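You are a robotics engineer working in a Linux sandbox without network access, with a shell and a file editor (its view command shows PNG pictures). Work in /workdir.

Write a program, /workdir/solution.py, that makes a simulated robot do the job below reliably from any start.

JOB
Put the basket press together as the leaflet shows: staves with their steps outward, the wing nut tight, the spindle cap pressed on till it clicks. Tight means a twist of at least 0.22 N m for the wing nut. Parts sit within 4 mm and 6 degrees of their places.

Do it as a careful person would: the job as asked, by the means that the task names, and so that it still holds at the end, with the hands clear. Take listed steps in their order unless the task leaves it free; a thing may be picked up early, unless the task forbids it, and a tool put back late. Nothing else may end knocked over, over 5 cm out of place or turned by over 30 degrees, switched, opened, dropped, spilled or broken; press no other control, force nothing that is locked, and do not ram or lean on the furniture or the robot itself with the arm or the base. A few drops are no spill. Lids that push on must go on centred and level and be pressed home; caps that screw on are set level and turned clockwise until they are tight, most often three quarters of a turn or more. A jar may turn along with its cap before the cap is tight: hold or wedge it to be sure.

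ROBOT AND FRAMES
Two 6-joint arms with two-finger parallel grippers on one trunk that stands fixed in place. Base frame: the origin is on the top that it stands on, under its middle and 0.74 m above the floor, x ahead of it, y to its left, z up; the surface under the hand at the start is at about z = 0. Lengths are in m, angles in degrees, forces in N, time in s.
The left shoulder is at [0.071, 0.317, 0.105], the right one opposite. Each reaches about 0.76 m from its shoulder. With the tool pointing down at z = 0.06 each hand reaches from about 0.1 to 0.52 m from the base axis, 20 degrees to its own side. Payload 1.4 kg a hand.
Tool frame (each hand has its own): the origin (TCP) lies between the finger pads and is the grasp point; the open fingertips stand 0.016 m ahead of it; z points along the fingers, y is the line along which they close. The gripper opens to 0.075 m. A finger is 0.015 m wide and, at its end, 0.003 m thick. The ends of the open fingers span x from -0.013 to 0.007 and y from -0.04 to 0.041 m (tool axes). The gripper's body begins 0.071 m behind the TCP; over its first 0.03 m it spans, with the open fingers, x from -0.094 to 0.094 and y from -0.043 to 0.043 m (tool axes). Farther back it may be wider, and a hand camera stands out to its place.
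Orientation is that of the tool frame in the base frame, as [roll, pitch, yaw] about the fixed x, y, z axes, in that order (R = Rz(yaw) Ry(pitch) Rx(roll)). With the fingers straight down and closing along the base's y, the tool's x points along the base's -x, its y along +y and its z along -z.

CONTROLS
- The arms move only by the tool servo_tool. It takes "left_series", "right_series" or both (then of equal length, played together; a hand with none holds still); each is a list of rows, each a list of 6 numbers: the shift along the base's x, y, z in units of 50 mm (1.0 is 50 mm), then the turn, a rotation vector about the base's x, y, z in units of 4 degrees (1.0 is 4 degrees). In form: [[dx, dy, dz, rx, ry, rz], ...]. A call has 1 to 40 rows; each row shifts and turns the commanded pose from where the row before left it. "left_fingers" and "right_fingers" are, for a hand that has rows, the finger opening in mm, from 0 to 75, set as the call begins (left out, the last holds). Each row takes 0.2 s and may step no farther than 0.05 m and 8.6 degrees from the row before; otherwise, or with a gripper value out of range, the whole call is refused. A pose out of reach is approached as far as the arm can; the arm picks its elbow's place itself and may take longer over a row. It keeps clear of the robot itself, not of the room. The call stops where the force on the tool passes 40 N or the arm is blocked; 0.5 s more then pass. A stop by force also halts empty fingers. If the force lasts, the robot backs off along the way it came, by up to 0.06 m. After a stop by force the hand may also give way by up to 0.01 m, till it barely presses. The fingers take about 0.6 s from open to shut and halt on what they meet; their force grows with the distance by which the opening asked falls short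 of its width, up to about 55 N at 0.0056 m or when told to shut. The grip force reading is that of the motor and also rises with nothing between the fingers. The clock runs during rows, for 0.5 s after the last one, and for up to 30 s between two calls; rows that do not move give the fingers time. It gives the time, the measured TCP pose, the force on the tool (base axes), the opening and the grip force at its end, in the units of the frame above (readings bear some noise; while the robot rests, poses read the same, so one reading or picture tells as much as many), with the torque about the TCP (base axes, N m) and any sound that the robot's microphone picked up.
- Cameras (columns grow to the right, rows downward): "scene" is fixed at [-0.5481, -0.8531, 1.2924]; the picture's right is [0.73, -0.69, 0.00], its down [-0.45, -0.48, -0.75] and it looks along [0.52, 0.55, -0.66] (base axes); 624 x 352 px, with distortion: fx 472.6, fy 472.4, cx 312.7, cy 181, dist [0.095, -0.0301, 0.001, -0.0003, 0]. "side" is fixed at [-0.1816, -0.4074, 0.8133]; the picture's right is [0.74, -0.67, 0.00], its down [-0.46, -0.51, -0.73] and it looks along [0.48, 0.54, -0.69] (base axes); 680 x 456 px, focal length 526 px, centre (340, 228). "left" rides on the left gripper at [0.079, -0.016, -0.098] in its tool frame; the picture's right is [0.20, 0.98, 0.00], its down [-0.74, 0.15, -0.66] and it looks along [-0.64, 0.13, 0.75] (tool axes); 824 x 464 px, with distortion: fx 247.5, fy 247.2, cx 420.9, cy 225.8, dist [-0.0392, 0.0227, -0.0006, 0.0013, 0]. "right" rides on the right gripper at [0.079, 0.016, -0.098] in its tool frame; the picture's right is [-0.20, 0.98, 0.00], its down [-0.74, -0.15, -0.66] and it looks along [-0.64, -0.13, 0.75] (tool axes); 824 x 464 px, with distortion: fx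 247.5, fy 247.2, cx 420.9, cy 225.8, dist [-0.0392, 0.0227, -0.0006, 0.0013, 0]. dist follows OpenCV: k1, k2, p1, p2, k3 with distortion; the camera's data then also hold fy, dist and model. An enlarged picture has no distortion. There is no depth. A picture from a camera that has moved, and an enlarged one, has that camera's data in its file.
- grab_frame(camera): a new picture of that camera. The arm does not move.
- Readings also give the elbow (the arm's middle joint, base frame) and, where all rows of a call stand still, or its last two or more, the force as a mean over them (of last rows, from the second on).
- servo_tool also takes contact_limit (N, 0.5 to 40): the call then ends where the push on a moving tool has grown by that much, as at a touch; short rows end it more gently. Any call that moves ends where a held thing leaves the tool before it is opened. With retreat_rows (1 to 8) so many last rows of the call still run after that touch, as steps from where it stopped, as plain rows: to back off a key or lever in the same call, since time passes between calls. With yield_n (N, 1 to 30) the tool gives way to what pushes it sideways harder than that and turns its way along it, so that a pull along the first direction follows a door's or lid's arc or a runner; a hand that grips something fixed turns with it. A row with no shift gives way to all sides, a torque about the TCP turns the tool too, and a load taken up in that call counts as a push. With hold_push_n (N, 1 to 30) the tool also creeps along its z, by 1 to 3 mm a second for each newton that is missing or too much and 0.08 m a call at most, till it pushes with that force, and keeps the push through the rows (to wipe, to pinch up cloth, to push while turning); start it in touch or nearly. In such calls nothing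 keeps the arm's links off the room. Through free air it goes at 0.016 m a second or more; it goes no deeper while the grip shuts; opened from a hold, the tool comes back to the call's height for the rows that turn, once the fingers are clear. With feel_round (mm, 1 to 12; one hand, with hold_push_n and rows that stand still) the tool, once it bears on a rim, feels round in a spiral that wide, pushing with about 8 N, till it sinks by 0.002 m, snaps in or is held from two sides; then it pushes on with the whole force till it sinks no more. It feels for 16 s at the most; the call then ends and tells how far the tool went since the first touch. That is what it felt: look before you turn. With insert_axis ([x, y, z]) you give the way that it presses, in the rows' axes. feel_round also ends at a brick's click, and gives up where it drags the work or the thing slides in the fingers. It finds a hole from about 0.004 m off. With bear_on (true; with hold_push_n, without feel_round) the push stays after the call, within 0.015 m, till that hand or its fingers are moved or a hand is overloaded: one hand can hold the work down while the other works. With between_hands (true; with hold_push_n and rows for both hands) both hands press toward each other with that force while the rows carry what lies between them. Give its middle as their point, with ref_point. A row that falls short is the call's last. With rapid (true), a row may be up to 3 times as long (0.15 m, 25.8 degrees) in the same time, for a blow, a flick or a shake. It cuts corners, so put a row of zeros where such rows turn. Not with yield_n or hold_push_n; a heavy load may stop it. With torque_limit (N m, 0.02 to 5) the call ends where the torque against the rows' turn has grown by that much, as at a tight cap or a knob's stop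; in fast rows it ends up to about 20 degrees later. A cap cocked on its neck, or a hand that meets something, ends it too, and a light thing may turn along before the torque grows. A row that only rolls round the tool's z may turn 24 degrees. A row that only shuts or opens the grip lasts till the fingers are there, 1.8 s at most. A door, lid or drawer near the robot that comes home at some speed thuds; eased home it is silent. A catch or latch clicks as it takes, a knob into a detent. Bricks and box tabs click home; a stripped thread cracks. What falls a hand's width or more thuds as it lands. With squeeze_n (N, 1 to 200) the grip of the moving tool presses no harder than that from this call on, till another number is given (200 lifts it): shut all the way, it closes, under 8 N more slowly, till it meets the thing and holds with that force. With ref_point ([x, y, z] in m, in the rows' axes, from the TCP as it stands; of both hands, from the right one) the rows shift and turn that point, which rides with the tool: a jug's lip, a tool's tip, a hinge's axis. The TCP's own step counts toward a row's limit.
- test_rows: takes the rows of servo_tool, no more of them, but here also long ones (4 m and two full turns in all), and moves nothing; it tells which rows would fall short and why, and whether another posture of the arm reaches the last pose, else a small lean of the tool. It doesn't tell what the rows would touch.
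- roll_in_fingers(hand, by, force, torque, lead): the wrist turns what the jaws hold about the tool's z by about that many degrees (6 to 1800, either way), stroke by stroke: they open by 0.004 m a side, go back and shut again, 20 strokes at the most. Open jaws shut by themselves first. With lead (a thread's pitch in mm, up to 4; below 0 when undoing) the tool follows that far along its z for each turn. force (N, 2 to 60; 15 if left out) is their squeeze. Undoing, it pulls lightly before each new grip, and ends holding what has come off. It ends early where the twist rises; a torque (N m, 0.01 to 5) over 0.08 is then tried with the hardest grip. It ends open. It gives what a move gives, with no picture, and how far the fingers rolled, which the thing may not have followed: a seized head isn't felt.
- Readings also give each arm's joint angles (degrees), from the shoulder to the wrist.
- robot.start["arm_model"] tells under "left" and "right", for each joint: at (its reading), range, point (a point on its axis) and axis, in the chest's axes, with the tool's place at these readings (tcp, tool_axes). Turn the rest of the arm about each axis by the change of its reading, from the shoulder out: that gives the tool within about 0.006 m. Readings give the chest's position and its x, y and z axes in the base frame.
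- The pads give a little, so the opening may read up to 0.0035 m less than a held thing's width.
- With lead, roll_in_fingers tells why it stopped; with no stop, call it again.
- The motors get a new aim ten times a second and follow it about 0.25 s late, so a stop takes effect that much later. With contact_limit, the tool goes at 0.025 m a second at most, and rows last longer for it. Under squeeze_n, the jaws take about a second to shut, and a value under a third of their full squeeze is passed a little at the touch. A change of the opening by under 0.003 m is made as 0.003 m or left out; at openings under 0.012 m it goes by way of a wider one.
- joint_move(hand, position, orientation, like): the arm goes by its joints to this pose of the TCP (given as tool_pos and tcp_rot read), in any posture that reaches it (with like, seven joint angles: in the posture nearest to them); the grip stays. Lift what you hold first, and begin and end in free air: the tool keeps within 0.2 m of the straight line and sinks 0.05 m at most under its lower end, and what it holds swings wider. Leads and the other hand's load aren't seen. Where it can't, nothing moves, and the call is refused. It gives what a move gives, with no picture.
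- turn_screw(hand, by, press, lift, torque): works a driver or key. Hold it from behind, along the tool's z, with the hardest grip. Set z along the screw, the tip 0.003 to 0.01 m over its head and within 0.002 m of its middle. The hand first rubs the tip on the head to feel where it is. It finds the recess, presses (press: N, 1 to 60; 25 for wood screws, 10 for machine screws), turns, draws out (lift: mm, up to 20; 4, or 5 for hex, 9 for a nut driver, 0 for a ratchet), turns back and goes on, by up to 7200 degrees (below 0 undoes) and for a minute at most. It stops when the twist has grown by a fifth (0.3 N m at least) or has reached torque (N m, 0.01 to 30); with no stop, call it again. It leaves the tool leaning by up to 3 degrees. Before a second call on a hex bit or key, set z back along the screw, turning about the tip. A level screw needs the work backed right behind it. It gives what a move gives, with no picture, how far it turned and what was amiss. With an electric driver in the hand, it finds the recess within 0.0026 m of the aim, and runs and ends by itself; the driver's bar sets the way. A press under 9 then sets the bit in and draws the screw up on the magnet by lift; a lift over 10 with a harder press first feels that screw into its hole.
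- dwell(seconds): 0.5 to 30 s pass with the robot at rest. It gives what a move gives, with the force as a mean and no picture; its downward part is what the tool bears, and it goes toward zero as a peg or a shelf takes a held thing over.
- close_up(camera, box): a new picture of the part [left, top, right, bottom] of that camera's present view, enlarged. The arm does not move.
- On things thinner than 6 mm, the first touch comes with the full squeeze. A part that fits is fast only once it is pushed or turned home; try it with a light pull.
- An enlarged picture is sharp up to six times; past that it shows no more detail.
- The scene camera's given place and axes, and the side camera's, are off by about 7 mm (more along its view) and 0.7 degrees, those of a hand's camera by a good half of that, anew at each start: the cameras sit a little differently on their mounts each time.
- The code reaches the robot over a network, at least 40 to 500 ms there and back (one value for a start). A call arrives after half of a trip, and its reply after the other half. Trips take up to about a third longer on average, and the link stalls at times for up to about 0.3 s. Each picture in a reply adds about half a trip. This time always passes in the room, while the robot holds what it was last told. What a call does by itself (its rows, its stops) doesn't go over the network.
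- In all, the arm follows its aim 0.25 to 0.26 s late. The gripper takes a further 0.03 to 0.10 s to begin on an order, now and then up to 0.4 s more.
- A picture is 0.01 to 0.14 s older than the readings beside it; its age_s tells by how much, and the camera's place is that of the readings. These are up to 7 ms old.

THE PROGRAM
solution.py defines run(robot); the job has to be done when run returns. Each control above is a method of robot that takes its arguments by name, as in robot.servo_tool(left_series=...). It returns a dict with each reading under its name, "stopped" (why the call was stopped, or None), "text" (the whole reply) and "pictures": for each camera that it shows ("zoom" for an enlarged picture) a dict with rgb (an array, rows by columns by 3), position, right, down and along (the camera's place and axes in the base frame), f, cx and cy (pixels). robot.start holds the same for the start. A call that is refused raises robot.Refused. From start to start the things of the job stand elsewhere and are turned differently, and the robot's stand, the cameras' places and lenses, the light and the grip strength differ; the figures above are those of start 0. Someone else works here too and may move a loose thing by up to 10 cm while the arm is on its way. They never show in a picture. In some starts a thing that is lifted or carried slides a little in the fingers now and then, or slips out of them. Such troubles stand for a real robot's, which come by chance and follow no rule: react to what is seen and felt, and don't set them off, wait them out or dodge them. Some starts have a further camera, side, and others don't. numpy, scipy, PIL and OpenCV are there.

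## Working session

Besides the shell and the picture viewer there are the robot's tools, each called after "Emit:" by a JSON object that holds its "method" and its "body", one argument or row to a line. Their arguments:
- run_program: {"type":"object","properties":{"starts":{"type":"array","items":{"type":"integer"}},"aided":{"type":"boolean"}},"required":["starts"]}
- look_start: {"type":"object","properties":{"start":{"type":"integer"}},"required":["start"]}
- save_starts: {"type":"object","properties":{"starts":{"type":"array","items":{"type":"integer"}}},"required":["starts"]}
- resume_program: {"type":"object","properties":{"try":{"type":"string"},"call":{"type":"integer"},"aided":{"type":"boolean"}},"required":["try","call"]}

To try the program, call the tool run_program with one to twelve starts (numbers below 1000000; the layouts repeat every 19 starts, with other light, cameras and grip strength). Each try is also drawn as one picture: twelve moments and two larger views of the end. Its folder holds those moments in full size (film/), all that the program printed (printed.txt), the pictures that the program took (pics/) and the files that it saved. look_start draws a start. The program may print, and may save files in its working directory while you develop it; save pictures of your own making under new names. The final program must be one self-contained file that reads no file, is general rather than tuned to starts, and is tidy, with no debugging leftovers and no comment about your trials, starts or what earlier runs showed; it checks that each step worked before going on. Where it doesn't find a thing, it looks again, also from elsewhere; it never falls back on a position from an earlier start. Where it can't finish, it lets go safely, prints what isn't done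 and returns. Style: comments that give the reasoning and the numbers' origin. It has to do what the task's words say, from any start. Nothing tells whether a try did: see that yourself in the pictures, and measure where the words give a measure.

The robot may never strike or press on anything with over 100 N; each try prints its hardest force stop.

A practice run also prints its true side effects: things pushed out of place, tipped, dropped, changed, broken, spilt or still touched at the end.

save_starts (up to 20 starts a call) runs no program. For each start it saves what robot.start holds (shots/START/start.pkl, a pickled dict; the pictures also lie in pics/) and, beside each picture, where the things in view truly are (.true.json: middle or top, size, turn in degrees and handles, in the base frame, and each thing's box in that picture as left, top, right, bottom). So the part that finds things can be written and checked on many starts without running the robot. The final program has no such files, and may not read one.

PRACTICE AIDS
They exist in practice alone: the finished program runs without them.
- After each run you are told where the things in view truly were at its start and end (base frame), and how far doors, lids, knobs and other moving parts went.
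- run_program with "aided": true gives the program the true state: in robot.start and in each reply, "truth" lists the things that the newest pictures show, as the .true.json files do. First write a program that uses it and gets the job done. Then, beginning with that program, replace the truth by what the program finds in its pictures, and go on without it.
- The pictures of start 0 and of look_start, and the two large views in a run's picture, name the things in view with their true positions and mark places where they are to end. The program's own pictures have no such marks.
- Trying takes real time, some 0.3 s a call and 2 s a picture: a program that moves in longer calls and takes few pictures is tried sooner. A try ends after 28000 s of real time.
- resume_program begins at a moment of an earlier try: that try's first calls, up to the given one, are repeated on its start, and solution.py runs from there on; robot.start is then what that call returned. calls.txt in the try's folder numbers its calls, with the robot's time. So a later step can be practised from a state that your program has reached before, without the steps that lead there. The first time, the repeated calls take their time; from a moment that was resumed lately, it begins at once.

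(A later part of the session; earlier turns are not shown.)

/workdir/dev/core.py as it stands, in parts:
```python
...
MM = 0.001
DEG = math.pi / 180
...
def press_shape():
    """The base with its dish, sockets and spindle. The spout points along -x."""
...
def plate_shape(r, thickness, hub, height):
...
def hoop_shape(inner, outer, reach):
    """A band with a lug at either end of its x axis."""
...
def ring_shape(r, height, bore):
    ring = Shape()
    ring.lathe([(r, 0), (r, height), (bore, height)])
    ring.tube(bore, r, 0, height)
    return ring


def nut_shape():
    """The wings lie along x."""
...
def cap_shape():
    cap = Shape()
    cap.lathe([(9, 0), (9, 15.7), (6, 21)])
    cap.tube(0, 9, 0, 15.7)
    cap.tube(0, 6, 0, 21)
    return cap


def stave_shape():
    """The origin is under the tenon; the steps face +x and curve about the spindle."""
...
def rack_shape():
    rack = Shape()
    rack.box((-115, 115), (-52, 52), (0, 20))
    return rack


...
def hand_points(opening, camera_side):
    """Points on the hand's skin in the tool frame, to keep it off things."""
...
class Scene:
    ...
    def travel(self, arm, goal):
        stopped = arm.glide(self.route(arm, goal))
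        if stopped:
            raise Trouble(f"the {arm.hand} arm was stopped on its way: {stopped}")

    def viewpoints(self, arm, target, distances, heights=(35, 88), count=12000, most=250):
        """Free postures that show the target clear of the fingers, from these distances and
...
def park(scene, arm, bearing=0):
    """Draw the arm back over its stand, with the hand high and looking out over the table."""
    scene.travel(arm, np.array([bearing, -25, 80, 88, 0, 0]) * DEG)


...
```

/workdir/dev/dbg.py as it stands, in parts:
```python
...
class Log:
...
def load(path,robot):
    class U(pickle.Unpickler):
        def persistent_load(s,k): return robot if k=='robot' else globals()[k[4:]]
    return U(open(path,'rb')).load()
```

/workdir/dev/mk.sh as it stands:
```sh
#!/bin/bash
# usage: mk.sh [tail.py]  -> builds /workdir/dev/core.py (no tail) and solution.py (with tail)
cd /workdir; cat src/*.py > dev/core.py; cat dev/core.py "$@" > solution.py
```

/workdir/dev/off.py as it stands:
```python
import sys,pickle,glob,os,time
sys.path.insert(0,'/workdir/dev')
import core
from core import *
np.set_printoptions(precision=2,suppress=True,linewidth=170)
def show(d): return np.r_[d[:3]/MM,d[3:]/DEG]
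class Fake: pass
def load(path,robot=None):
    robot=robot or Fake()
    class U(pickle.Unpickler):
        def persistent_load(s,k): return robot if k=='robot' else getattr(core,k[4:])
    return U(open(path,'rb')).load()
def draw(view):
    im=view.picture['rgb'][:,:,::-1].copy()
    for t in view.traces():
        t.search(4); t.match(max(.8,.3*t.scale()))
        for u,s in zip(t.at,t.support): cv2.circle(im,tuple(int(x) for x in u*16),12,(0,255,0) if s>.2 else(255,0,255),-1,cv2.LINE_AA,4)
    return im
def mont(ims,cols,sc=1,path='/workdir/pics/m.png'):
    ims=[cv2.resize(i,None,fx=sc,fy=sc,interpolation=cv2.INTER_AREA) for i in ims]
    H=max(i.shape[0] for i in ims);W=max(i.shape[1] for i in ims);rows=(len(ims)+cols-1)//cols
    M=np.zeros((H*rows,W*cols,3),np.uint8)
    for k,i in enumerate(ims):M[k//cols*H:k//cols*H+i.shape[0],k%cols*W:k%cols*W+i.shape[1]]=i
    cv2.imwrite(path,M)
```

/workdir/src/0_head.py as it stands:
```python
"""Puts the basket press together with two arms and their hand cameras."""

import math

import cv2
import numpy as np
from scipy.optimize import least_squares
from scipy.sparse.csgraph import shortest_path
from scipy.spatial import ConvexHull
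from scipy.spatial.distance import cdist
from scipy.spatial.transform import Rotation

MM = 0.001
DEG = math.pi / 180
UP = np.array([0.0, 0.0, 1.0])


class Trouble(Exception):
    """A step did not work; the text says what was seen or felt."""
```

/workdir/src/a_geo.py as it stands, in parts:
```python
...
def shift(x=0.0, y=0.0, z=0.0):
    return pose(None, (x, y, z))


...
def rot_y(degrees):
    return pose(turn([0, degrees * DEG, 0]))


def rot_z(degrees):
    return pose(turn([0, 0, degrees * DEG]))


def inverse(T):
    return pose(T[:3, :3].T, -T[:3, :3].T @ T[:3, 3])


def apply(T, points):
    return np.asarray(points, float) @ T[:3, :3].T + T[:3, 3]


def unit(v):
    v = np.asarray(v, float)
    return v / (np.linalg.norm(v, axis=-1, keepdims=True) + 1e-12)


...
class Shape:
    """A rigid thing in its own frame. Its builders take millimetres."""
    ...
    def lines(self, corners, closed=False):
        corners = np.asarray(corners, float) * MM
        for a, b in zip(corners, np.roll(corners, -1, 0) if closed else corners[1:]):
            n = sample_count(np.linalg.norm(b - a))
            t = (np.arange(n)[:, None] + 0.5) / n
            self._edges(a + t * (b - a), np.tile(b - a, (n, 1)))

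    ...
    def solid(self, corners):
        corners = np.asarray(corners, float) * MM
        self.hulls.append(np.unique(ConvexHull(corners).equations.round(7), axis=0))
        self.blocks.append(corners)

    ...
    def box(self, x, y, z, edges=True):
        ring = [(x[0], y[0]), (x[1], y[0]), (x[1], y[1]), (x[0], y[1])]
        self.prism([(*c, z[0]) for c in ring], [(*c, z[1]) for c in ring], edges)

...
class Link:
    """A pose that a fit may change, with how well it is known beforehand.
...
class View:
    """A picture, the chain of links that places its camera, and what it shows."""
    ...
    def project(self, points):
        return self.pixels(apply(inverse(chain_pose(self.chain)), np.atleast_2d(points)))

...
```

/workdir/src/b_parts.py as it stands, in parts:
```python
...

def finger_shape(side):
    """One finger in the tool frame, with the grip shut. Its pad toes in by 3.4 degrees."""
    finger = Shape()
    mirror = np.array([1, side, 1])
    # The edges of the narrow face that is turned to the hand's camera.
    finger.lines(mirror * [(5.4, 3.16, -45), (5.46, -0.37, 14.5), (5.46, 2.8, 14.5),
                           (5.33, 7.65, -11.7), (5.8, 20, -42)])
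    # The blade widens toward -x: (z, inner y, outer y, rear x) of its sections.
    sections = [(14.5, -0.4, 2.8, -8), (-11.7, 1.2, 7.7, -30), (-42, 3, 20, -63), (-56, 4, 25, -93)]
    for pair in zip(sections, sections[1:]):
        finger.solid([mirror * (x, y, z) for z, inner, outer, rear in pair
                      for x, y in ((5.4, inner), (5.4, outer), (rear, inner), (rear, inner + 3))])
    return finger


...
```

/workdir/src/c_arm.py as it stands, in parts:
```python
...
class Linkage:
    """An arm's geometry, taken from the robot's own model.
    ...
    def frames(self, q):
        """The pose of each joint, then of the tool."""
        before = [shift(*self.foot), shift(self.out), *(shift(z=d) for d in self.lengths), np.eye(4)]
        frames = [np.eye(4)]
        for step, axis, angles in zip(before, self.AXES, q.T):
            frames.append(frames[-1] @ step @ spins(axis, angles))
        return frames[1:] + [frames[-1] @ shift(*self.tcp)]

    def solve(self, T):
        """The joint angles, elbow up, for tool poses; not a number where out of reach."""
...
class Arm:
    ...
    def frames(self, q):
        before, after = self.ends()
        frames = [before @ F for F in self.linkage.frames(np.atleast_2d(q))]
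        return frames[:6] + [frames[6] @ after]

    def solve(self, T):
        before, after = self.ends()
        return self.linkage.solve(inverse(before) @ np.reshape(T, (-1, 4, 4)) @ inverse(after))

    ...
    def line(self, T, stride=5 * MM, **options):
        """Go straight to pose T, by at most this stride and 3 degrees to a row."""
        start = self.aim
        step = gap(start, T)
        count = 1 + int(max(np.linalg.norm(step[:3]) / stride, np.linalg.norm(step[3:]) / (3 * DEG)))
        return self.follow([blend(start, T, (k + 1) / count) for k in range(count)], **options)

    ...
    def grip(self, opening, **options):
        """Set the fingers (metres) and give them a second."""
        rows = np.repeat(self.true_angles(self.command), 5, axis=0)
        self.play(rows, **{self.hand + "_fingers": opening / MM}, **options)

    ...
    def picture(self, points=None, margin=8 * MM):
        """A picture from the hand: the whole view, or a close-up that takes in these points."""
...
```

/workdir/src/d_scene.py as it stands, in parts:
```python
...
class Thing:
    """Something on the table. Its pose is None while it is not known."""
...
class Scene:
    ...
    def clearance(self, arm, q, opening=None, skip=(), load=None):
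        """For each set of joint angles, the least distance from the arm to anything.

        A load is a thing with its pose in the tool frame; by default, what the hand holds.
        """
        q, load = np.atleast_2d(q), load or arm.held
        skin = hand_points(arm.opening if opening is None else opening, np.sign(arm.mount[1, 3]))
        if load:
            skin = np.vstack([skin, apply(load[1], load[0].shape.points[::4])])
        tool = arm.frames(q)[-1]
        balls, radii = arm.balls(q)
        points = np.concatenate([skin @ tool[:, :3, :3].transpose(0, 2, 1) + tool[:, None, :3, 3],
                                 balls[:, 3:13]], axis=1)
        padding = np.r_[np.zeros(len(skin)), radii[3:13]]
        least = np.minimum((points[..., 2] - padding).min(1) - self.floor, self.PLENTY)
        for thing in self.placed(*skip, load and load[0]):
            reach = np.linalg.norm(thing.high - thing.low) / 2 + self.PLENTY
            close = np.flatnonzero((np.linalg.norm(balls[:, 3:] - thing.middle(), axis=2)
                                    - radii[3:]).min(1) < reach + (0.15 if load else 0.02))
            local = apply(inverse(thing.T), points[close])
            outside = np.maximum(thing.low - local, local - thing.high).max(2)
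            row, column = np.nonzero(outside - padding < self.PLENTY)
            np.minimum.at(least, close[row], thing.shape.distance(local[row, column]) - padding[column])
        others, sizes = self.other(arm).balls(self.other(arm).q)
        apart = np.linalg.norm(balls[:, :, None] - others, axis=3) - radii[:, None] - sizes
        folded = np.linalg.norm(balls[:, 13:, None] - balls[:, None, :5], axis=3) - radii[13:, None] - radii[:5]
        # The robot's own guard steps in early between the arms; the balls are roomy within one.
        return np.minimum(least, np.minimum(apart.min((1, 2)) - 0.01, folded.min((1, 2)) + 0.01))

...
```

```bash
cd /workdir; ls -la --time-style=full-iso runs/011_start*/ | grep -E "calls|v001|state|printed"; cat > dev/e9.py <<'EOF'
def run(robot):
    global LOG
    LOG=robot=Log(robot,58)
    scene=load('/workdir/runs/011_start12/state_cal_58.pkl',robot)
    L,R=scene.arms
    r=robot.test_rows(right_series=[[0,0,.2,0,0,0]]*3);print({k:v for k,v in r.items() if k!='pictures'})
    r=robot.test_rows(right_series=[[-2,2,0,0,0,0]]*4);print({k:v for k,v in r.items() if k!='pictures'})
    r=robot.test_rows(right_series=[[3,0,0,0,0,0]]*4);print({k:v for k,v in r.items() if k!='pictures'})
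    scene.things.remove(scene.beyond)
    park(scene,R,-10)
    V=[]
    for roll,op in ((0,.03),(90,.03),(-90,.075),(45,.012)):
        q=np.array([-50,-10,75,75,0,roll])*DEG
        park(scene,R,-10);scene.travel(L,q);L.grip(op)
        T=L.T;c=apply(T,(-.01,0,-.06))
        Q=scene.viewpoints(R,c,(.2,.3),(-30,60),60000,600)
        if not len(Q): print('none');continue
        C=R.frames(Q)[-1]@R.mount;d=unit(C[:,:3,3]-c)@T[:3,:3]
        for name,i in (('y',abs(d[:,1]).argmax()),('x',abs(d[:,0]).argmax()),('z',d[:,2].argmax())):
            print(roll,name,d[i])
            if abs(d[i,'xyz'.index(name)])<.85: continue
            try: scene.travel(R,Q[i])
            except Trouble as e: print(e);continue
            p=R.picture(apply(T,[(x,y,z) for x in(-.1,.1) for y in(-.05,.05) for z in(.015,-.13)]),0)
            V.append((p,R.T@R.mount,L.T,L.opening,L.q))
    pickle.dump(V,open('V.pkl','wb'))
EOF
dev/mk.sh dev/dbg.py dev/e9.py
```

```text
-rw-r--r--  1 agent agent    1009 1970-01-01 00:00:00.000000000 +0000 calls.txt
-rw-r--r--  1 agent agent     874 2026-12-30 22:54:29.154671291 +0000 printed.txt
-rw-r--r--  1 agent agent   78657 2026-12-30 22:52:57.398667937 +0000 v001.jpg
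-rw-r--r--  1 agent agent     1770 1970-01-01 00:00:00.000000000 +0000 calls.txt
-rw-r--r--  1 agent agent      682 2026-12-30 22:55:20.851319849 +0000 printed.txt
-rw-r--r--  1 agent agent  2494200 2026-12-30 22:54:37.770671606 +0000 state_cal_58.pkl
-rw-r--r--  1 agent agent    87853 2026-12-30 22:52:57.551201491 +0000 v001.jpg
-rw-r--r--  1 agent agent     797 1970-01-01 00:00:00.000000000 +0000 calls.txt
-rw-r--r--  1 agent agent    1233 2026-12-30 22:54:01.738670289 +0000 printed.txt
-rw-r--r--  1 agent agent   88523 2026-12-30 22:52:58.136162486 +0000 v001.jpg
```

Emit:
{"method": "resume_program", "body": {
  "try": "011_start12",
  "call": 58,
  "aided": true
}}

```text
start 12: the program ran to its end; ended at 214 s after 26 calls; force stops 0; side effects: none; picture: runs/012_start12/film.png
truly, at the start (base frame, m): drain plate middle [0.267, -0.242, 0.011], turned -86.0 degrees; beech stave middle [0.438, 0.485, 0.053], turned 64.0 degrees; beech stave middle [0.411, 0.429, 0.053], turned 64.0 degrees; beech stave middle [0.385, 0.373, 0.053], turned 64.0 degrees; beech stave middle [0.358, 0.317, 0.053], turned 64.0 degrees; beech stave middle [0.507, 0.452, 0.053], turned -116.0 degrees; beech stave middle [0.48, 0.396, 0.053], turned -116.0 degrees; beech stave middle [0.454, 0.34, 0.053], turned -116.0 degrees; beech stave middle [0.427, 0.284, 0.053], turned -116.0 degrees; wide hoop middle [0.165, 0.032, 0.007], turned -90.0 degrees; narrow hoop middle [0.427, -0.026, 0.007], turned -109.0 degrees; press plate middle [0.469, -0.23, 0.044], turned -88.0 degrees; thrust collar middle [0.149, 0.192, 0.005], turned -74.0 degrees; wing nut middle [0.211, 0.441, 0.013], turned -97.0 degrees; spindle cap middle [0.246, 0.537, 0.011],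 turned -81.0 degrees; tea light middle [0.41, -0.59, 0.028], turned 114.0 degrees
truly, at the end (base frame, m): drain plate middle [0.267, -0.242, 0.011], turned -86.0 degrees; beech stave middle [0.438, 0.485, 0.053], turned 64.0 degrees; beech stave middle [0.411, 0.429, 0.053], turned 64.0 degrees; beech stave middle [0.385, 0.373, 0.053], turned 64.0 degrees; beech stave middle [0.358, 0.317, 0.053], turned 64.0 degrees; beech stave middle [0.507, 0.452, 0.053], turned -116.0 degrees; beech stave middle [0.48, 0.396, 0.053], turned -116.0 degrees; beech stave middle [0.454, 0.34, 0.053], turned -116.0 degrees; beech stave middle [0.427, 0.284, 0.053], turned -116.0 degrees; wide hoop middle [0.165, 0.032, 0.007], turned -90.0 degrees; narrow hoop middle [0.427, -0.026, 0.007], turned -109.0 degrees; press plate middle [0.469, -0.23, 0.044], turned -88.0 degrees; thrust collar middle [0.149, 0.192, 0.005], turned -74.0 degrees; wing nut middle [0.211, 0.441, 0.013], turned -97.0 degrees; spindle cap middle [0.246, 0.537, 0.011], turned -81.0 degrees; basket press leaflet middle [0.644, 0.216, 0.133], turned -91.0 degrees
.022], 'yaw': -86.0, 'tilt': 0, 'foot_top_z': [0.0, 0.022]}, {'name': 'beech stave', 'centre': [0.438, 0.485, 0.053], 'size': [0.031, 0.016, 0.095], 'yaw': 64.0, 'tilt': 1, 'foot_top_z': [0.006, 0.101]}, {'name': 'beech stave', 'centre': [0.411, 0.429, 0.053], 'size': [0.031, 0.016, 0.095], 'yaw': 64.0, 'tilt': 1, 'foot_top_z': [0.006, 0.101]}, {'name': 'beech stave', 'centre': [0.385, 0.373, 0.053], 'size': [0.031, 0.016, 0.095], 'yaw': 64.0, 'tilt': 1, 'foot_top_z': [0.006, 0.101]}, {'name': 'beech stave', 'centre': [0.358, 0.317, 0.053], 'size': [0.031, 0.016, 0.095], 'yaw': 64.0, 'tilt': 1, 'foot_top_z': [0.006, 0.101]}, {'name': 'beech stave',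 'centre': [0.507, 0.452, 0.053], 'size': [0.031, 0.016, 0.095], 'yaw': -116.0, 'tilt': 1, 'foot_top_z': [0.006, 0.101]}, {'name': 'beech stave', 'centre': [0.48, 0.396, 0.053], 'size': [0.031, 0.016, 0.095], 'yaw': -116.0, 'tilt': 1, 'foot_top_z': [0.006, 0.101]}, {'name': 'beech stave', 'centre': [0.454, 0.34, 0.053], 'size': [0.031, 0.016, 0.095], 'yaw': -116.0, 'tilt': 1, 'foot_top_z': [0.006, 0.101]}, {'name': 'beech stave', 'centre': [0.427, 0.284, 0.053], 'size': [0.031, 0.016, 0.095], 'yaw': -116.0, 'tilt': 1, 'foot_top_z': [0.006, 0.101]}, {'name': 'wide hoop', 'centre': [0.165, 0.032, 0.007], 'size': [0.163, 0.119, 0.014], 'yaw': -90.0, 'tilt': 0, 'foot_top_z': [0.0, 0.014]}, {'name': 'narrow hoop', 'centre': [0.427, -0.026, 0.007], 'size': [0.154, 0.11, 0.014], 'yaw': -109.0, 'tilt': 0, 'foot_top_z': [0.0, 0.014]}, {'name': 'press plate', 'centre': [0.469, -0.23, 0.044], 'size': [0.077, 0.077, 0.088], 'yaw': -88.0, 'tilt': 0, 'foot_top_z': [0.0, 0.088]}, {'name': 'thrust collar', 'centre': [0.149, 0.192, 0.005], 'size': [0.033, 0.033, 0.01], 'yaw': -74.0, 'tilt': 0, 'foot_top_z': [0.0, 0.01]}, {'name': 'wing nut', 'centre': [0.211, 0.441, 0.013], 'size': [0.058, 0.024, 0.025], 'yaw': -97.0, 'tilt': 0, 'foot_top_z': [0.0, 0.025]}, {'name': 'spindle cap', 'centre': [0.246, 0.537, 0.011], 'size': [0.018, 0.018, 0.021], 'yaw': -81.0, 'tilt': 0, 'foot_top_z': [0.0, 0.021]}, {'name': 'stave holder', 'centre': [0.433, 0.385, 0.01], 'size': [0.23, 0.104, 0.02], 'yaw': -116.0, 'tilt': 0, 'foot_top_z': [0.0, 0.02]}]}
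0 y [-0.05 -1.   -0.01]
0 x [-0.81 -0.54 -0.24]
0 z [-0.12 -0.65  0.75]
90 y [-0.63  0.77  0.14]
90 x [-1.    0.06  0.01]
90 z [-0.7   0.08  0.71]
-90 y [ 0.48 -0.81 -0.35]
-90 x [ 1.    0.03 -0.06]
-90 z [ 0.61 -0.25  0.76]
45 y [-0.19 -0.98  0.06]
45 x [-1.   -0.06 -0.04]
45 z [-0.54 -0.15  0.83]
```

```bash
cd /workdir; cut -c1-900 runs/012_start12/printed.txt | head -5 | sed "s/'truth'.*//"; cat > dev/t5.py <<'EOF'
from off import *
V=pickle.load(open('/workdir/runs/012_start12/V.pkl','rb'))
ims=[]
for p,C,T,op,q in V:
    v=View(p,[Link(C)]);im=cv2.resize(p['rgb'][:,:,::-1],None,fx=1.2,fy=1.2,interpolation=cv2.INTER_CUBIC)
    im=(255*(im/255)**.6).astype(np.uint8)
    for u in v.project(apply(T,hand_points(op,-1))): cv2.circle(im,tuple(int(x) for x in (u+.5)*1.2),1,(0,255,0),-1)
    ims.append(im)
mont(ims[:4],2,1)
EOF
cd dev; python t5.py
```

```text
{'stopped': None, 'text': 'every row is in reach', 'every row is in reach': '', 
{'stopped': None, 'text': 'right hand would fall short: row 1, 2, 3, 4 (row 1: the arm would meet the other arm; short by 0.009 m and 0.0 degrees; no clear posture reaches the last pose from here)', 'right hand would fall short': 'row 1, 2, 3, 4 (row 1: the arm would meet the other arm; short by 0.009 m and 0.0 degrees; no clear posture reaches the last pose from here)', 
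{'stopped': None, 'text': "right hand would fall short: row 3, 4 (row 3: the arm can't take that pose from this posture; short by 0.144 m and 0.0 degrees; no clear posture reaches the last pose from here)", 'right hand would fall short': "row 3, 4 (row 3: the arm can't take that pose from this posture; short by 0.144 m and 0.0 degrees; no clear posture reaches the last pose from here)", 
0 y [-0.05 -1.   -0.01]
0 x [-0.81 -0.54 -0.24]
```

View /workdir/pics/m.png

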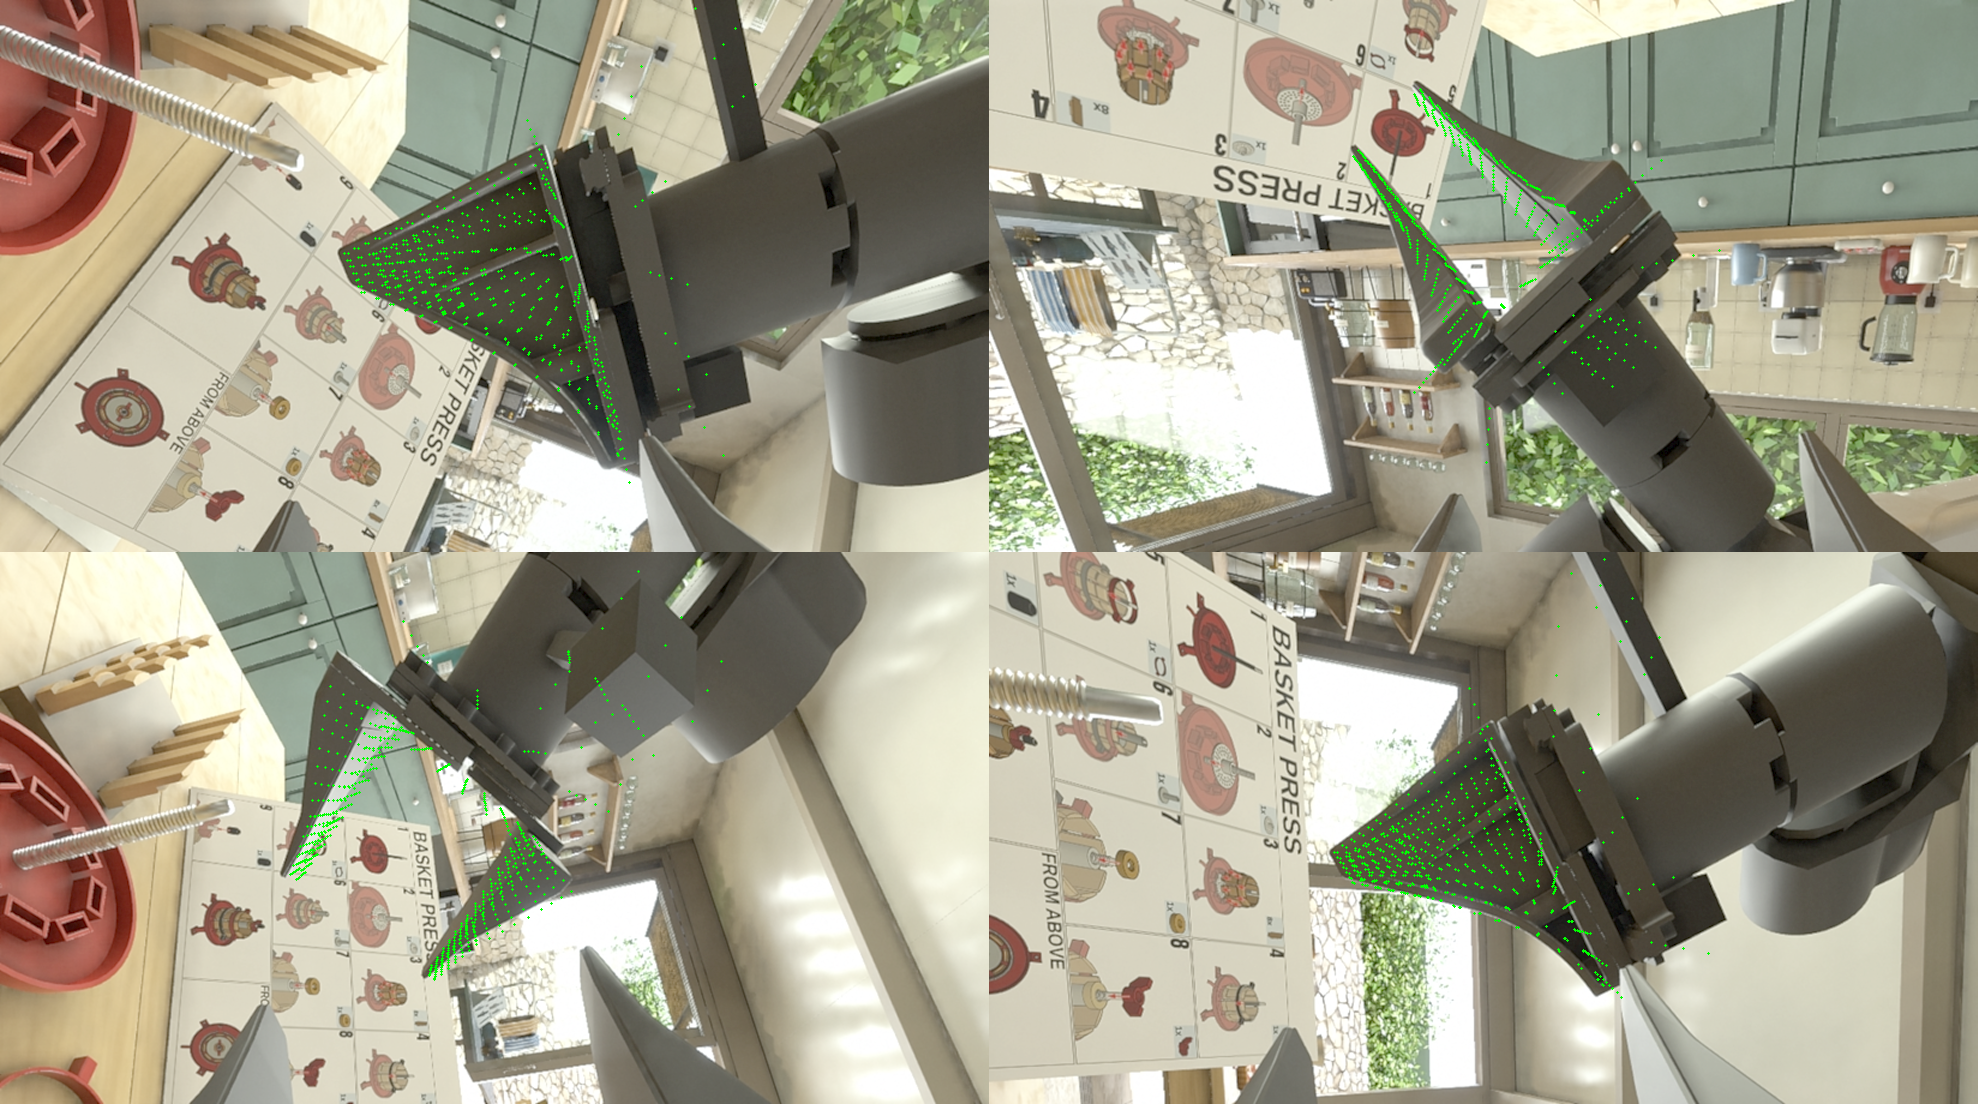

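```bash
cd /workdir; cat > dev/t6.py <<'EOF'
from off import *
V=pickle.load(open('/workdir/runs/012_start12/V.pkl','rb'))
def rect(k,axis,level,u=(-110,110),z=(-190,30),s=3.6):
    p,C,T,op,q=V[k];v=View(p,[Link(C)])
    a,b=np.meshgrid(np.arange(*u,1/s),np.arange(*z,1/s))
    P=np.stack([a,0*a+level,b] if axis=='y' else [0*a+level,a,b],-1)*MM
    at=v.project(apply(T,P.reshape(-1,3))).reshape(*a.shape,2).astype(np.float32)
    im=cv2.remap(p['rgb'][:,:,::-1].copy(),at,None,cv2.INTER_CUBIC);im=(255*(im/255)**.55).astype(np.uint8)
    ov=im.copy()
    for x in range(u[0],u[1],10):
        cv2.line(ov,(int((x-u[0])*s),0),(int((x-u[0])*s),9999),(0,0,255) if x%50==0 else(255,100,0),1)
    for x in range(z[0],z[1],10):
        cv2.line(ov,(0,int((x-z[0])*s)),(9999,int((x-z[0])*s)),(0,0,255) if x%50==0 else(255,100,0),1)
    im=cv2.addWeighted(im,.7,ov,.3,0)
    for x in range(-100,101,50):cv2.putText(im,str(x),(int((x-u[0])*s),15),0,.5,(0,0,255),2)
    for x in range(-150,1,50):cv2.putText(im,str(x),(0,int((x-z[0])*s)),0,.5,(0,0,255),2)
    print(k,op,apply(inverse(T),C[:3,3])/MM)
    return im
print(len(V))
mont([rect(0,'y',-20),rect(2,'x',5)],2,1)
EOF
cd dev; python t6.py
```

```text
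5
0 0.0304 [ -22.17 -240.01  -62.84]
2 0.0749 [246.28   5.12 -74.3 ]
```

View /workdir/pics/m.png

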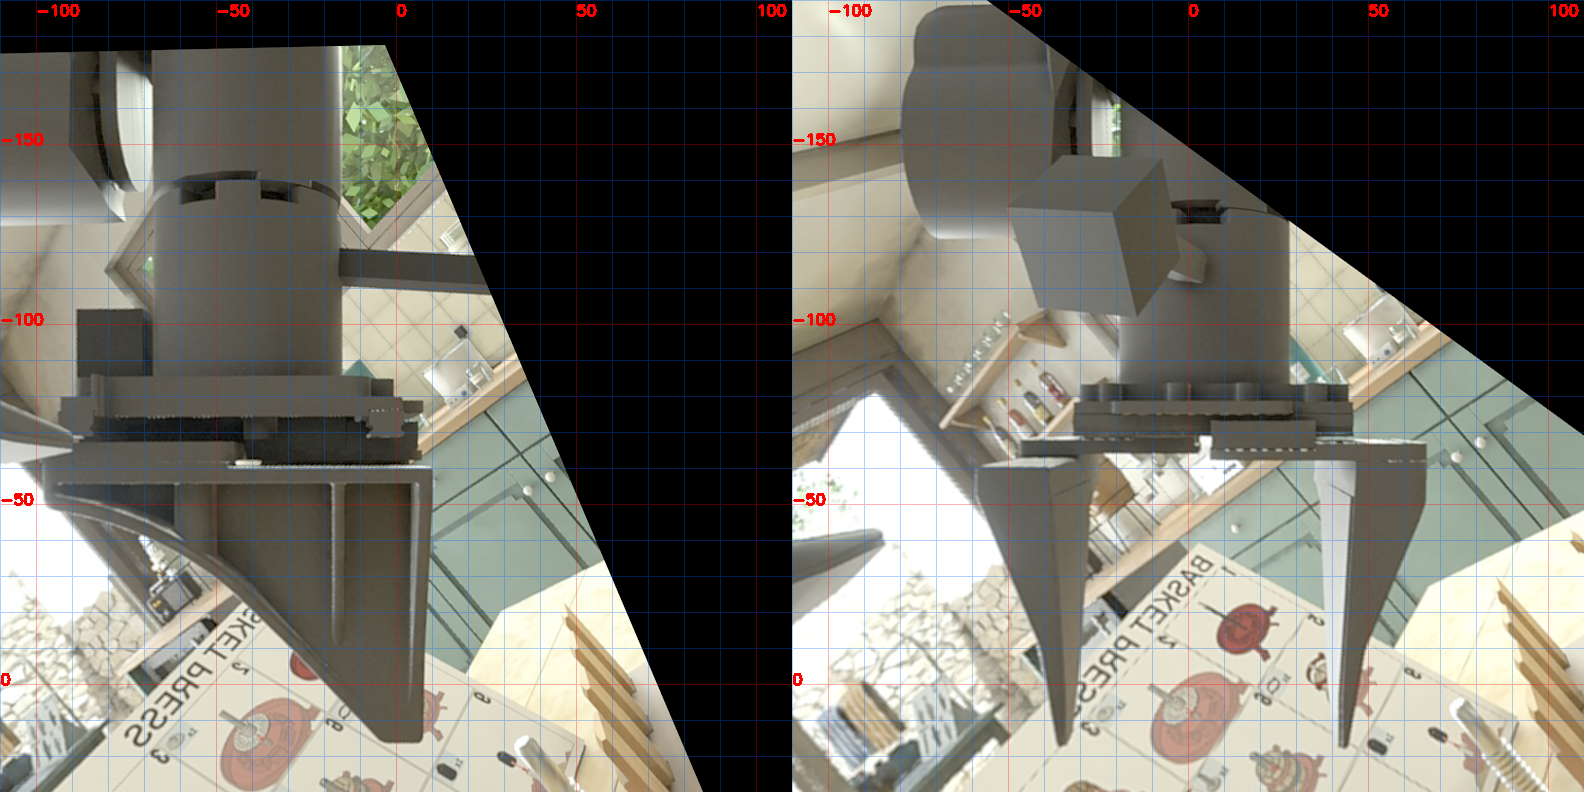

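```bash
cd /workdir; python - <<'EOF'
import re
p='src/b_parts.py';s=open(p).read()
i=s.index('def finger_shape')
s=s[:i]+'''# Sections through a finger with the grip shut: z, inner y, outer y, and the x of its rear edge.
# The pad toes in by 3.4 degrees; the front edge, turned to the camera, runs straight at x = 5.5.
BLADE = [(15, -0.4, 2.8, -7.5), (-11.7, 1.2, 7.7, -30), (-35, 2.6, 17, -54), (-50, 3.5, 24, -91),
         (-66, 3.5, 24, -91)]


def finger_shape(side):
    finger = Shape()
    mirror = np.array([1, side, 1])
    finger.lines(mirror * [(5.4, 3.16, -45), (5.46, -0.37, 14.5), (5.46, 2.8, 14.5),
                           (5.33, 7.65, -11.7), (5.8, 20, -42)])
    for pair in zip(BLADE, BLADE[1:]):
        finger.solid([mirror * (x, y, z) for z, inner, outer, rear in pair
                      for x in (5.4, rear) for y in (inner, outer)])
    return finger


def palm_shape():
    palm = Shape()
    palm.box((-91, 6), (-41, 41), (-86, -61), False)
    palm.box((-70, -12), (-29, 29), (-165, -86), False)
    return palm


FINGERS = {side: finger_shape(side) for side in (-1, 1)}
PALM = palm_shape()


def patch(corners, spacing):
    """Points spread over a four-sided patch, from millimetres to metres."""
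    a, b, c, d = np.asarray(corners, float)
    u, v = (np.linspace(0, 1, 2 + int(max(np.linalg.norm(p - q), np.linalg.norm(r - s)) / spacing))
            for p, q, r, s in ((a, b, d, c), (a, d, b, c)))
    u, v = (k.reshape(-1, 1) for k in np.meshgrid(u, v))
    return ((1 - v) * (a + u * (b - a)) + v * (d + u * (c - d))) * MM


@functools.cache
def hand_points(opening, camera_side):
    """Points on the hand's skin in the tool frame, to keep it off things. The opening is in mm."""
    points = []
    for side in (-1, 1):
        for (z0, in0, out0, rear0), (z1, in1, out1, rear1), spacing in zip(BLADE, BLADE[1:], (7, 11, 16, 24)):
            for y0, y1 in ((in0, in1), (out0, out1)):
                face = np.array([(6, y0, z0), (rear0, y0, z0), (rear1, y1, z1), (6, y1, z1)])
                points.append(patch((face + [0, opening / 2, 0]) * [1, side, 1], spacing))
    for z, spacing in ((-61, 11), (-86, 30)):
        points.append(patch([(6, -41, z), (-91, -41, z), (-91, 41, z), (6, 41, z)], spacing))
    # The camera's housing and the strut that carries it.
    y0, y1 = camera_side * 16 - 15, camera_side * 16 + 15
    outline = [(-10, -112), (70, -104), (88, -90), (102, -107), (85, -123)]
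    for (x0, z0), (x1, z1) in zip(outline, outline[1:]):
        points.append(patch([(x0, y0, z0), (x1, y0, z1), (x1, y1, z1), (x0, y1, z0)], 12))
    return np.unique(np.vstack(points).round(5), axis=0)
'''
open(p,'w').write(s)
p='src/0_head.py';s=open(p).read();s=s.replace('import math\n','import functools\nimport math\n');open(p,'w').write(s)
p='src/d_scene.py';s=open(p).read()
s=s.replace("skin = hand_points(arm.opening if opening is None else opening, np.sign(arm.mount[1, 3]))","skin = hand_points(round((opening or arm.opening) / MM), np.sign(arm.mount[1, 3]))")
open(p,'w').write(s)
EOF
dev/mk.sh; cd dev; python - <<'EOF'
from off import *
import json
st=pickle.load(open('/workdir/shots/0/start.pkl','rb'));L=Linkage(st,'left');print(L.foot,L.out,L.lengths,L.tcp,L.limits/DEG,len(hand_points(30,1)))
print(L.frames(np.array([[0,-25,80,88,0,0]])*DEG)[-1][0])
for s in range(19):
    if s==13: continue
    th={}
    for f in glob.glob(f'/workdir/shots/{s}/pics/*.true.json'):
        for t in json.load(open(f))['things']: th[(t['name'],tuple(t['centre']))]=t
    names=[k[0] for k in th]
    print(s,len(th),[n for n in('drain plate','wide hoop','narrow hoop','press plate','thrust collar','wing nut','spindle cap') if n not in names],names.count('beech stave'),[(t['name'][:14],t['centre'],t['size'],t['yaw']) for t in th.values() if 'leaf' in t['name']], Linkage(pickle.load(open(f'/workdir/shots/{s}/start.pkl','rb')),'left').foot/MM)
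EOF
```

```text
[0.06 0.3  0.1 ] 0.019971980372511924 [np.float64(0.2640061362923218), np.float64(0.25232819897902814), np.float64(0.07401856131245228)] [ 0.04 -0.    0.17] [[-173.    -88.    -11.75  -74.24  -88.   -118.  ]
 [ 148.    118.    161.25  101.76   88.    118.  ]] 620
[[-0.8   0.    0.6   0.28]
 [ 0.    1.    0.    0.3 ]
 [-0.6   0.   -0.8   0.27]
 [ 0.    0.    0.    1.  ]]
0 16 [] 8 [] [ 59.7 299.9 105. ]
1 16 [] 8 [] [ 60.1 300.  104.9]
2 16 [] 8 [] [ 60.  300.  105.1]
3 16 [] 8 [] [ 60.1 300.1 104.9]
4 16 [] 8 [] [ 60.  300.  105.1]
5 16 [] 8 [] [ 60.1 300.1 105. ]
6 16 [] 8 [] [ 60. 300. 105.]
7 16 [] 8 [] [ 60.  300.1 104.9]
8 16 [] 8 [] [ 59.9 300.  105. ]
9 16 [] 8 [] [ 60.  300.  105.1]
10 16 [] 8 [] [ 59.9 300.1 104.9]
11 16 [] 8 [] [ 59.9 300.  105. ]
12 16 [] 8 [] [ 60.1 300.1 105. ]
14 16 [] 8 [] [ 60.  299.9 105. ]
15 16 [] 8 [] [ 59.9 300.1 105.1]
16 16 [] 8 [] [ 60.1 300.1 105. ]
17 16 [] 8 [] [ 59.9 300.1 104.9]
18 16 [] 8 [] [ 60.1 300.1 105. ]
```

```bash
cd /workdir; python - <<'EOF'
p='src/0_head.py';s=open(p).read();s=s.replace('import least_squares','import least_squares, linear_sum_assignment');open(p,'w').write(s)
p='src/d_scene.py';s=open(p).read()
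s=s.replace("""        least = np.minimum((points[..., 2] - padding).min(1) - self.floor, self.PLENTY)
""","""        # The fingertips are meant to come close to the table.
        tips = np.r_[np.linalg.norm(skin[:, ::2], axis=1) < 0.02, np.zeros(10)] * 0.008
        least = np.minimum((points[..., 2] - padding + tips).min(1) - self.floor, self.PLENTY)
""")
open(p,'w').write(s)
EOF
cat > src/f_plan.py <<'EOF'


# ---------------------------------------------------------------------------
# Choosing an arm and a grip that serve both to pick a part up and to set it down.
# ---------------------------------------------------------------------------

def grips(leans, heights, at=0.0, azimuths=(0,)):
    """Tool poses in a part's frame, closing along its y with the pads' ends at these heights (mm).

    With a positive lean the tool points toward the part's +x and has its camera underneath.
    """
    found = []
    for lean in leans:
        T = rot_y(180 - lean)
        lowest = apply(T, np.array([(6, 0, 15), (-7.5, 0, 15)]) * MM)[:, 2].min()
        pad = apply(T, (0, 0, 8 * MM))
        found += [rot_z(azimuth) @ shift(at * MM * np.sign(lean) - pad[0], 0, height * MM - lowest) @ T
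                  for height in heights for azimuth in azimuths]
    return found


class Part(Thing):
    """A loose part of the kit."""

    def __init__(self, name, shape, period, width, grips, entry):
        super().__init__(name, shape, None, period)
        self.width = width * MM     # between the pads
        self.grips = grips
        self.entry = entry * MM     # the height at which its foot first meets the press

    def turns(self):
        """The turns about its own axis that make no difference."""
        return np.array([rot_z(a) for a in np.arange(0, 360, self.period or 12)])


def kit():
    """The parts in the leaflet's order."""
    steep = (-45, -35, -25, -15, 0, 15, 25, 35, 45)
    return [
        Part("drain plate", plate_shape(38, 3, 12, 22), 0, 24, grips((-50, -45, -40, 40, 45, 50), (6, 10)), 190),
        *(Part("stave", stave_shape(), 360, 8.6,
               grips((-30, -20, -10, 0, 10, 20, 30, 40), (76,), azimuths=(90, -90)), 52) for _ in range(8)),
        Part("wide hoop", hoop_shape(57.5, 60.3, 80.5), 180, 10, grips((-45, -35, 35, 40, 45, 50), (2,), -73), 190),
        Part("narrow hoop", hoop_shape(53, 55.8, 76.4), 180, 10, grips((-45, -35, 35, 40, 45, 50), (2,), -69), 190),
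        Part("press plate", plate_shape(40, 9, 12.8, 88), 0, 25.6, grips((-55, -45, 35, 45, 55, 65), (64, 72)), 190),
        Part("thrust collar", ring_shape(17, 10, 6.7), 0, 34, grips(steep, (1.5,)), 190),
        Part("wing nut", nut_shape(), 180, 25, grips(steep, (3,)), 190),
        Part("spindle cap", cap_shape(), 0, 18, grips(steep, (4,)), 190)]


def strain(scene, arm, poses, heights, opening, skip):
    """How awkward it is to hold the tool at these heights over each pose: about 1 with room to
    spare, and without bound toward a joint's limit or a collision."""
    poses = np.array([shift(z=h) for h in heights]) @ np.reshape(poses, (-1, 1, 4, 4))
    q = arm.solve(poses)
    room = arm.room(q).reshape(poses.shape[:2])
    clear = np.zeros(room.shape)
    reached = (room > 1).all(1)
    if reached.any():
        clear[reached] = scene.clearance(arm, q.reshape(*room.shape, 6)[reached].reshape(-1, 6),
                                         opening, skip).reshape(-1, len(heights))
    return 4 / np.maximum(room - 1, 1e-3) + 3 / np.maximum(clear / MM - 0.5, 1e-3)


def pick_strain(scene, arm, part, poses):
    return strain(scene, arm, poses, (0, 0.02, 0.05), part.width + 0.014, [part]).max(1)


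def place_strain(scene, arm, part, poses, seat):
    """The same for going down to a seat, and how far above it the hand has to let go."""
    top = part.entry - seat[2, 3] + 0.012
    heights = np.linspace(0, top, 2 + int(top / 0.012))
    # Each height's worth is the worst met on the way down to it, and the drop that is left.
    worst = np.maximum.accumulate(strain(scene, arm, poses, heights, part.width + 0.006, [part])[:, ::-1], 1)
    cost = worst[:, ::-1] + np.where(heights > 0, 2 + heights / 0.02, 0) + np.where(heights > top - 0.06, 1e3, 0) * (heights > 0)
    return cost.min(1), heights[cost.argmin(1)]
EOF
dev/mk.sh; cat > dev/lay.py <<'EOF'
from off import *
import json
def layout(s):
    st=pickle.load(open(f'/workdir/shots/{s}/start.pkl','rb'));r=Fake();r.start=st;sc=Scene(r)
    th={}
    for f in glob.glob(f'/workdir/shots/{s}/pics/*.true.json'):
        for t in json.load(open(f))['things']: th[(t['name'],tuple(t['centre']))]=t
    sc.press=Thing('press',press_shape(),shift(.35,.15));sc.things.append(sc.press)
    parts=kit();S=[t for t in th.values() if t['name']=='beech stave']
    c=np.mean([t['centre'] for t in S],0)
    for p in parts:
        if p.name=='stave':
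            t=S.pop();a=t['yaw']+90;p.T=shift(*t['centre'][:2],.006)@rot_z(a)@shift(-4.25*MM)
            assert p.T[:2,0]@(p.T[:2,3]-c[:2])>0
        else:
            t=[t for t in th.values() if t['name']==p.name][0];p.T=shift(*t['centre'][:2])@rot_z(t['yaw'])
    sc.rack=Thing('rack',rack_shape(),shift(*c[:2])@rot_z(a+90));sc.things+=parts+[sc.rack]
    for arm in sc.arms: arm.reading=arm.command=np.array([35*np.sign(arm.linkage.foot[1]),-25,80,88,0,0])*DEG
    return sc,parts
def lean(G): return -math.degrees(math.asin(np.clip(G[2,0],-1,1)))
EOF
cat > dev/p1.py <<'EOF'
from lay import *
Z={'drain plate':36,'wide hoop':68,'narrow hoop':104,'press plate':58,'thrust collar':146,'wing nut':166,'spindle cap':174}
for s in map(int,sys.argv[1:]):
    sc,parts=layout(s);t0=time.time();out=f'{s:2d} '
    for n,p in enumerate(parts):
        if p.name=='stave':
            if n==1:
                seats=[sc.press.T@rot_z(45*k)@shift(.0475,0,.036) for k in range(8)];arm=sc.left
                A=np.array([pick_strain(sc,arm,q,q.T@np.array(q.grips)) for q in parts[1:9]])
                for q,S in zip(parts[1:9],seats): q.T=S
                B=np.array([place_strain(sc,arm,q,q.T@np.array(q.grips),q.T)[0] for q in parts[1:9]])
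                M=(A[:,None]+B[None]);i,j=linear_sum_assignment(np.minimum(M.min(2),50))
                out+='staves '+' '.join(f'{min(M[a,b].min(),99):.1f}/{lean(p.grips[M[a,b].argmin()]):.0f}' for a,b in zip(i,j))+' | '
                if len(sys.argv)==2: print(np.minimum(A,99).round(1));print(np.minimum(B,99).round(1))
            continue
        seat=sc.press.T@shift(z=Z[p.name]*MM)@rot_z(90);res=[]
        for arm in sc.arms:
            for G in p.grips:
                a=pick_strain(sc,arm,p,p.T@p.turns()@G)
                if a.min()>50: continue
                b,d=place_strain(sc,arm,p,seat@(p.turns() if p.name!='wing nut' else parts[0].turns())@G,seat)
                res.append((a.min()+b.min(),a.min(),arm.hand[0],lean(G),d[b.argmin()]/MM))
        res.sort();r=res[0] if res else (99,99,'-',0,0)
        out+=f'{p.name[:5]} {r[0]:.1f}({r[1]:.1f}) {r[2]}{r[3]:.0f} d{r[4]:.0f} | '
        if len(sys.argv)==2: print(p.name,[(round(r[0],1),round(r[1],1),r[2],round(r[3]),round(r[4])) for r in res[:7]])
        p.T=seat if p.name!='wing nut' else seat@shift(z=-.01)
    print(out,f'{time.time()-t0:.0f}s')
EOF
cd dev; python p1.py 0 | sed 's/np.float64//g'
```

```text
drain plate [((3.9), (0.8), 'l', -40, 12), ((5.1), (0.3), 'l', 50, 36), ((5.1), (0.4), 'r', 50, 36), ((5.2), (0.4), 'l', 50, 47), ((5.3), (0.4), 'r', 50, 47), ((5.4), (2.1), 'l', -40, 12), ((5.4), (0.2), 'l', 45, 47)]
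[[99.  99.  99.  99.  99.  99.  99.  99.  99.  99.  99.  99.  99.  99.  99.  99. ]
 [99.   0.7 99.   1.  99.   2.2 99.  99.  99.  99.   4.1 99.   1.4 99.   1.1 99. ]
 [99.   0.8 99.   0.6 99.   1.6 99.  99.  99.  99.   2.2 99.   0.6 99.   0.5 99. ]
 [99.   1.  99.   0.8 99.   3.  99.  99.  99.  99.  99.  99.   0.5 99.   0.5 99. ]
 [99.  99.   1.   8.2  0.8  1.5  0.9  1.   1.4  0.9 34.3  1.  99.   1.5 99.   9. ]
 [ 0.6 99.   0.6 99.   0.6 99.   0.9  1.3  6.2  0.7 99.   0.6 99.   0.5 99.   0.5]
 [ 0.9 99.   0.6 99.   0.7 99.   1.1  8.8 99.   0.8 99.   0.5 99.   0.4 99.   0.5]
 [ 1.1 99.   1.1 99.   1.9 99.  99.  99.  99.   1.2 99.   0.4 99.   0.3 99.   0.5]]
[[99.  99.  99.  99.  99.  99.  11.9 99.  99.   2.3 99.   0.9 99.   0.8 99.   1.1]
 [99.  99.  99.  99.  99.  99.  99.  99.  99.   2.1 99.   0.8 99.   0.7 99.   1. ]
 [99.  99.  99.  99.  99.  99.  99.  11.9 99.   2.1 99.   0.8 99.   0.7 99.   1. ]
 [99.  99.  99.  99.  99.  99.  11.8 11.8 15.8  2.2 99.   0.9 99.   0.8 99.   1.1]
 [99.  99.  99.  99.  99.  99.  11.8 12.6  2.1 99.   0.8 99.   0.8 99.   1.  99. ]
 [99.  99.  99.  99.  99.  99.  11.9 99.   2.1 99.   0.8 99.   0.7 99.   1.  99. ]
 [99.  99.  99.  99.  99.  99.  99.  99.   2.1 99.   0.8 99.   0.7 99.   1.  99. ]
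 [99.  99.  99.  99.  99.  99.  99.  12.   3.2 99.   1.3 99.   0.9 99.   1.2 99. ]]
wide hoop [((1.0), (0.4), 'r', 45, 0), ((1.0), (0.4), 'r', 40, 0), ((1.2), (0.6), 'r', 50, 0), ((1.2), (0.4), 'r', 35, 0), ((7000.5), (0.5), 'l', 35, 0), ((7000.5), (0.5), 'l', 40, 0), ((7000.5), (0.5), 'l', 45, 0)]
narrow hoop [((0.9), (0.4), 'r', 45, 0), ((1.0), (0.4), 'r', 40, 0), ((1.1), (0.6), 'r', 50, 0), ((1.2), (0.4), 'r', 35, 0)]
press plate [((0.6), (0.2), 'r', 55, 0), ((0.6), (0.2), 'r', 55, 0), ((0.6), (0.2), 'r', 65, 0), ((0.6), (0.2), 'l', 65, 0), ((0.7), (0.2), 'l', 55, 0), ((0.7), (0.3), 'l', 55, 0), ((0.7), (0.2), 'r', 65, 0)]
thrust collar [((1.0), (0.4), 'l', 35, 0), ((1.0), (0.4), 'l', 25, 0), ((1.1), (0.5), 'l', 45, 0), ((1.3), (0.6), 'l', -35, 0), ((1.7), (0.4), 'l', -25, 0), ((2.1), (0.4), 'l', 15, 0), ((15.6), (0.4), 'l', -15, 0)]
wing nut [((0.9), (0.5), 'l', 45, 0), ((0.9), (0.4), 'l', 35, 0), ((0.9), (0.4), 'l', 25, 0), ((1.2), (0.6), 'l', -35, 0), ((1.7), (0.5), 'l', -25, 0), ((2.4), (0.4), 'l', 15, 0), ((7000.4), (0.4), 'l', 0, 0)]
spindle cap [((1.0), (0.4), 'l', 45, 0), ((1.1), (0.3), 'l', 35, 0), ((1.4), (0.3), 'l', 25, 0), ((1.7), (0.4), 'l', -35, 0), ((1.9), (0.4), 'l', -25, 0), ((4.2), (0.3), 'l', 15, 0), ((7000.4), (0.4), 'l', -15, 0)]
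 0 drain 3.9(0.8) l-40 d12 | staves 99.0/30 2.1/40 1.4/30 1.3/30 1.9/20 1.2/30 1.1/30 1.1/30 | wide  1.0(0.4) r45 d0 | narro 0.9(0.4) r45 d0 | press 0.6(0.2) r55 d0 | thrus 1.0(0.4) l35 d0 | wing  0.9(0.5) l45 d0 | spind 1.0(0.4) l45 d0 |  4s
```

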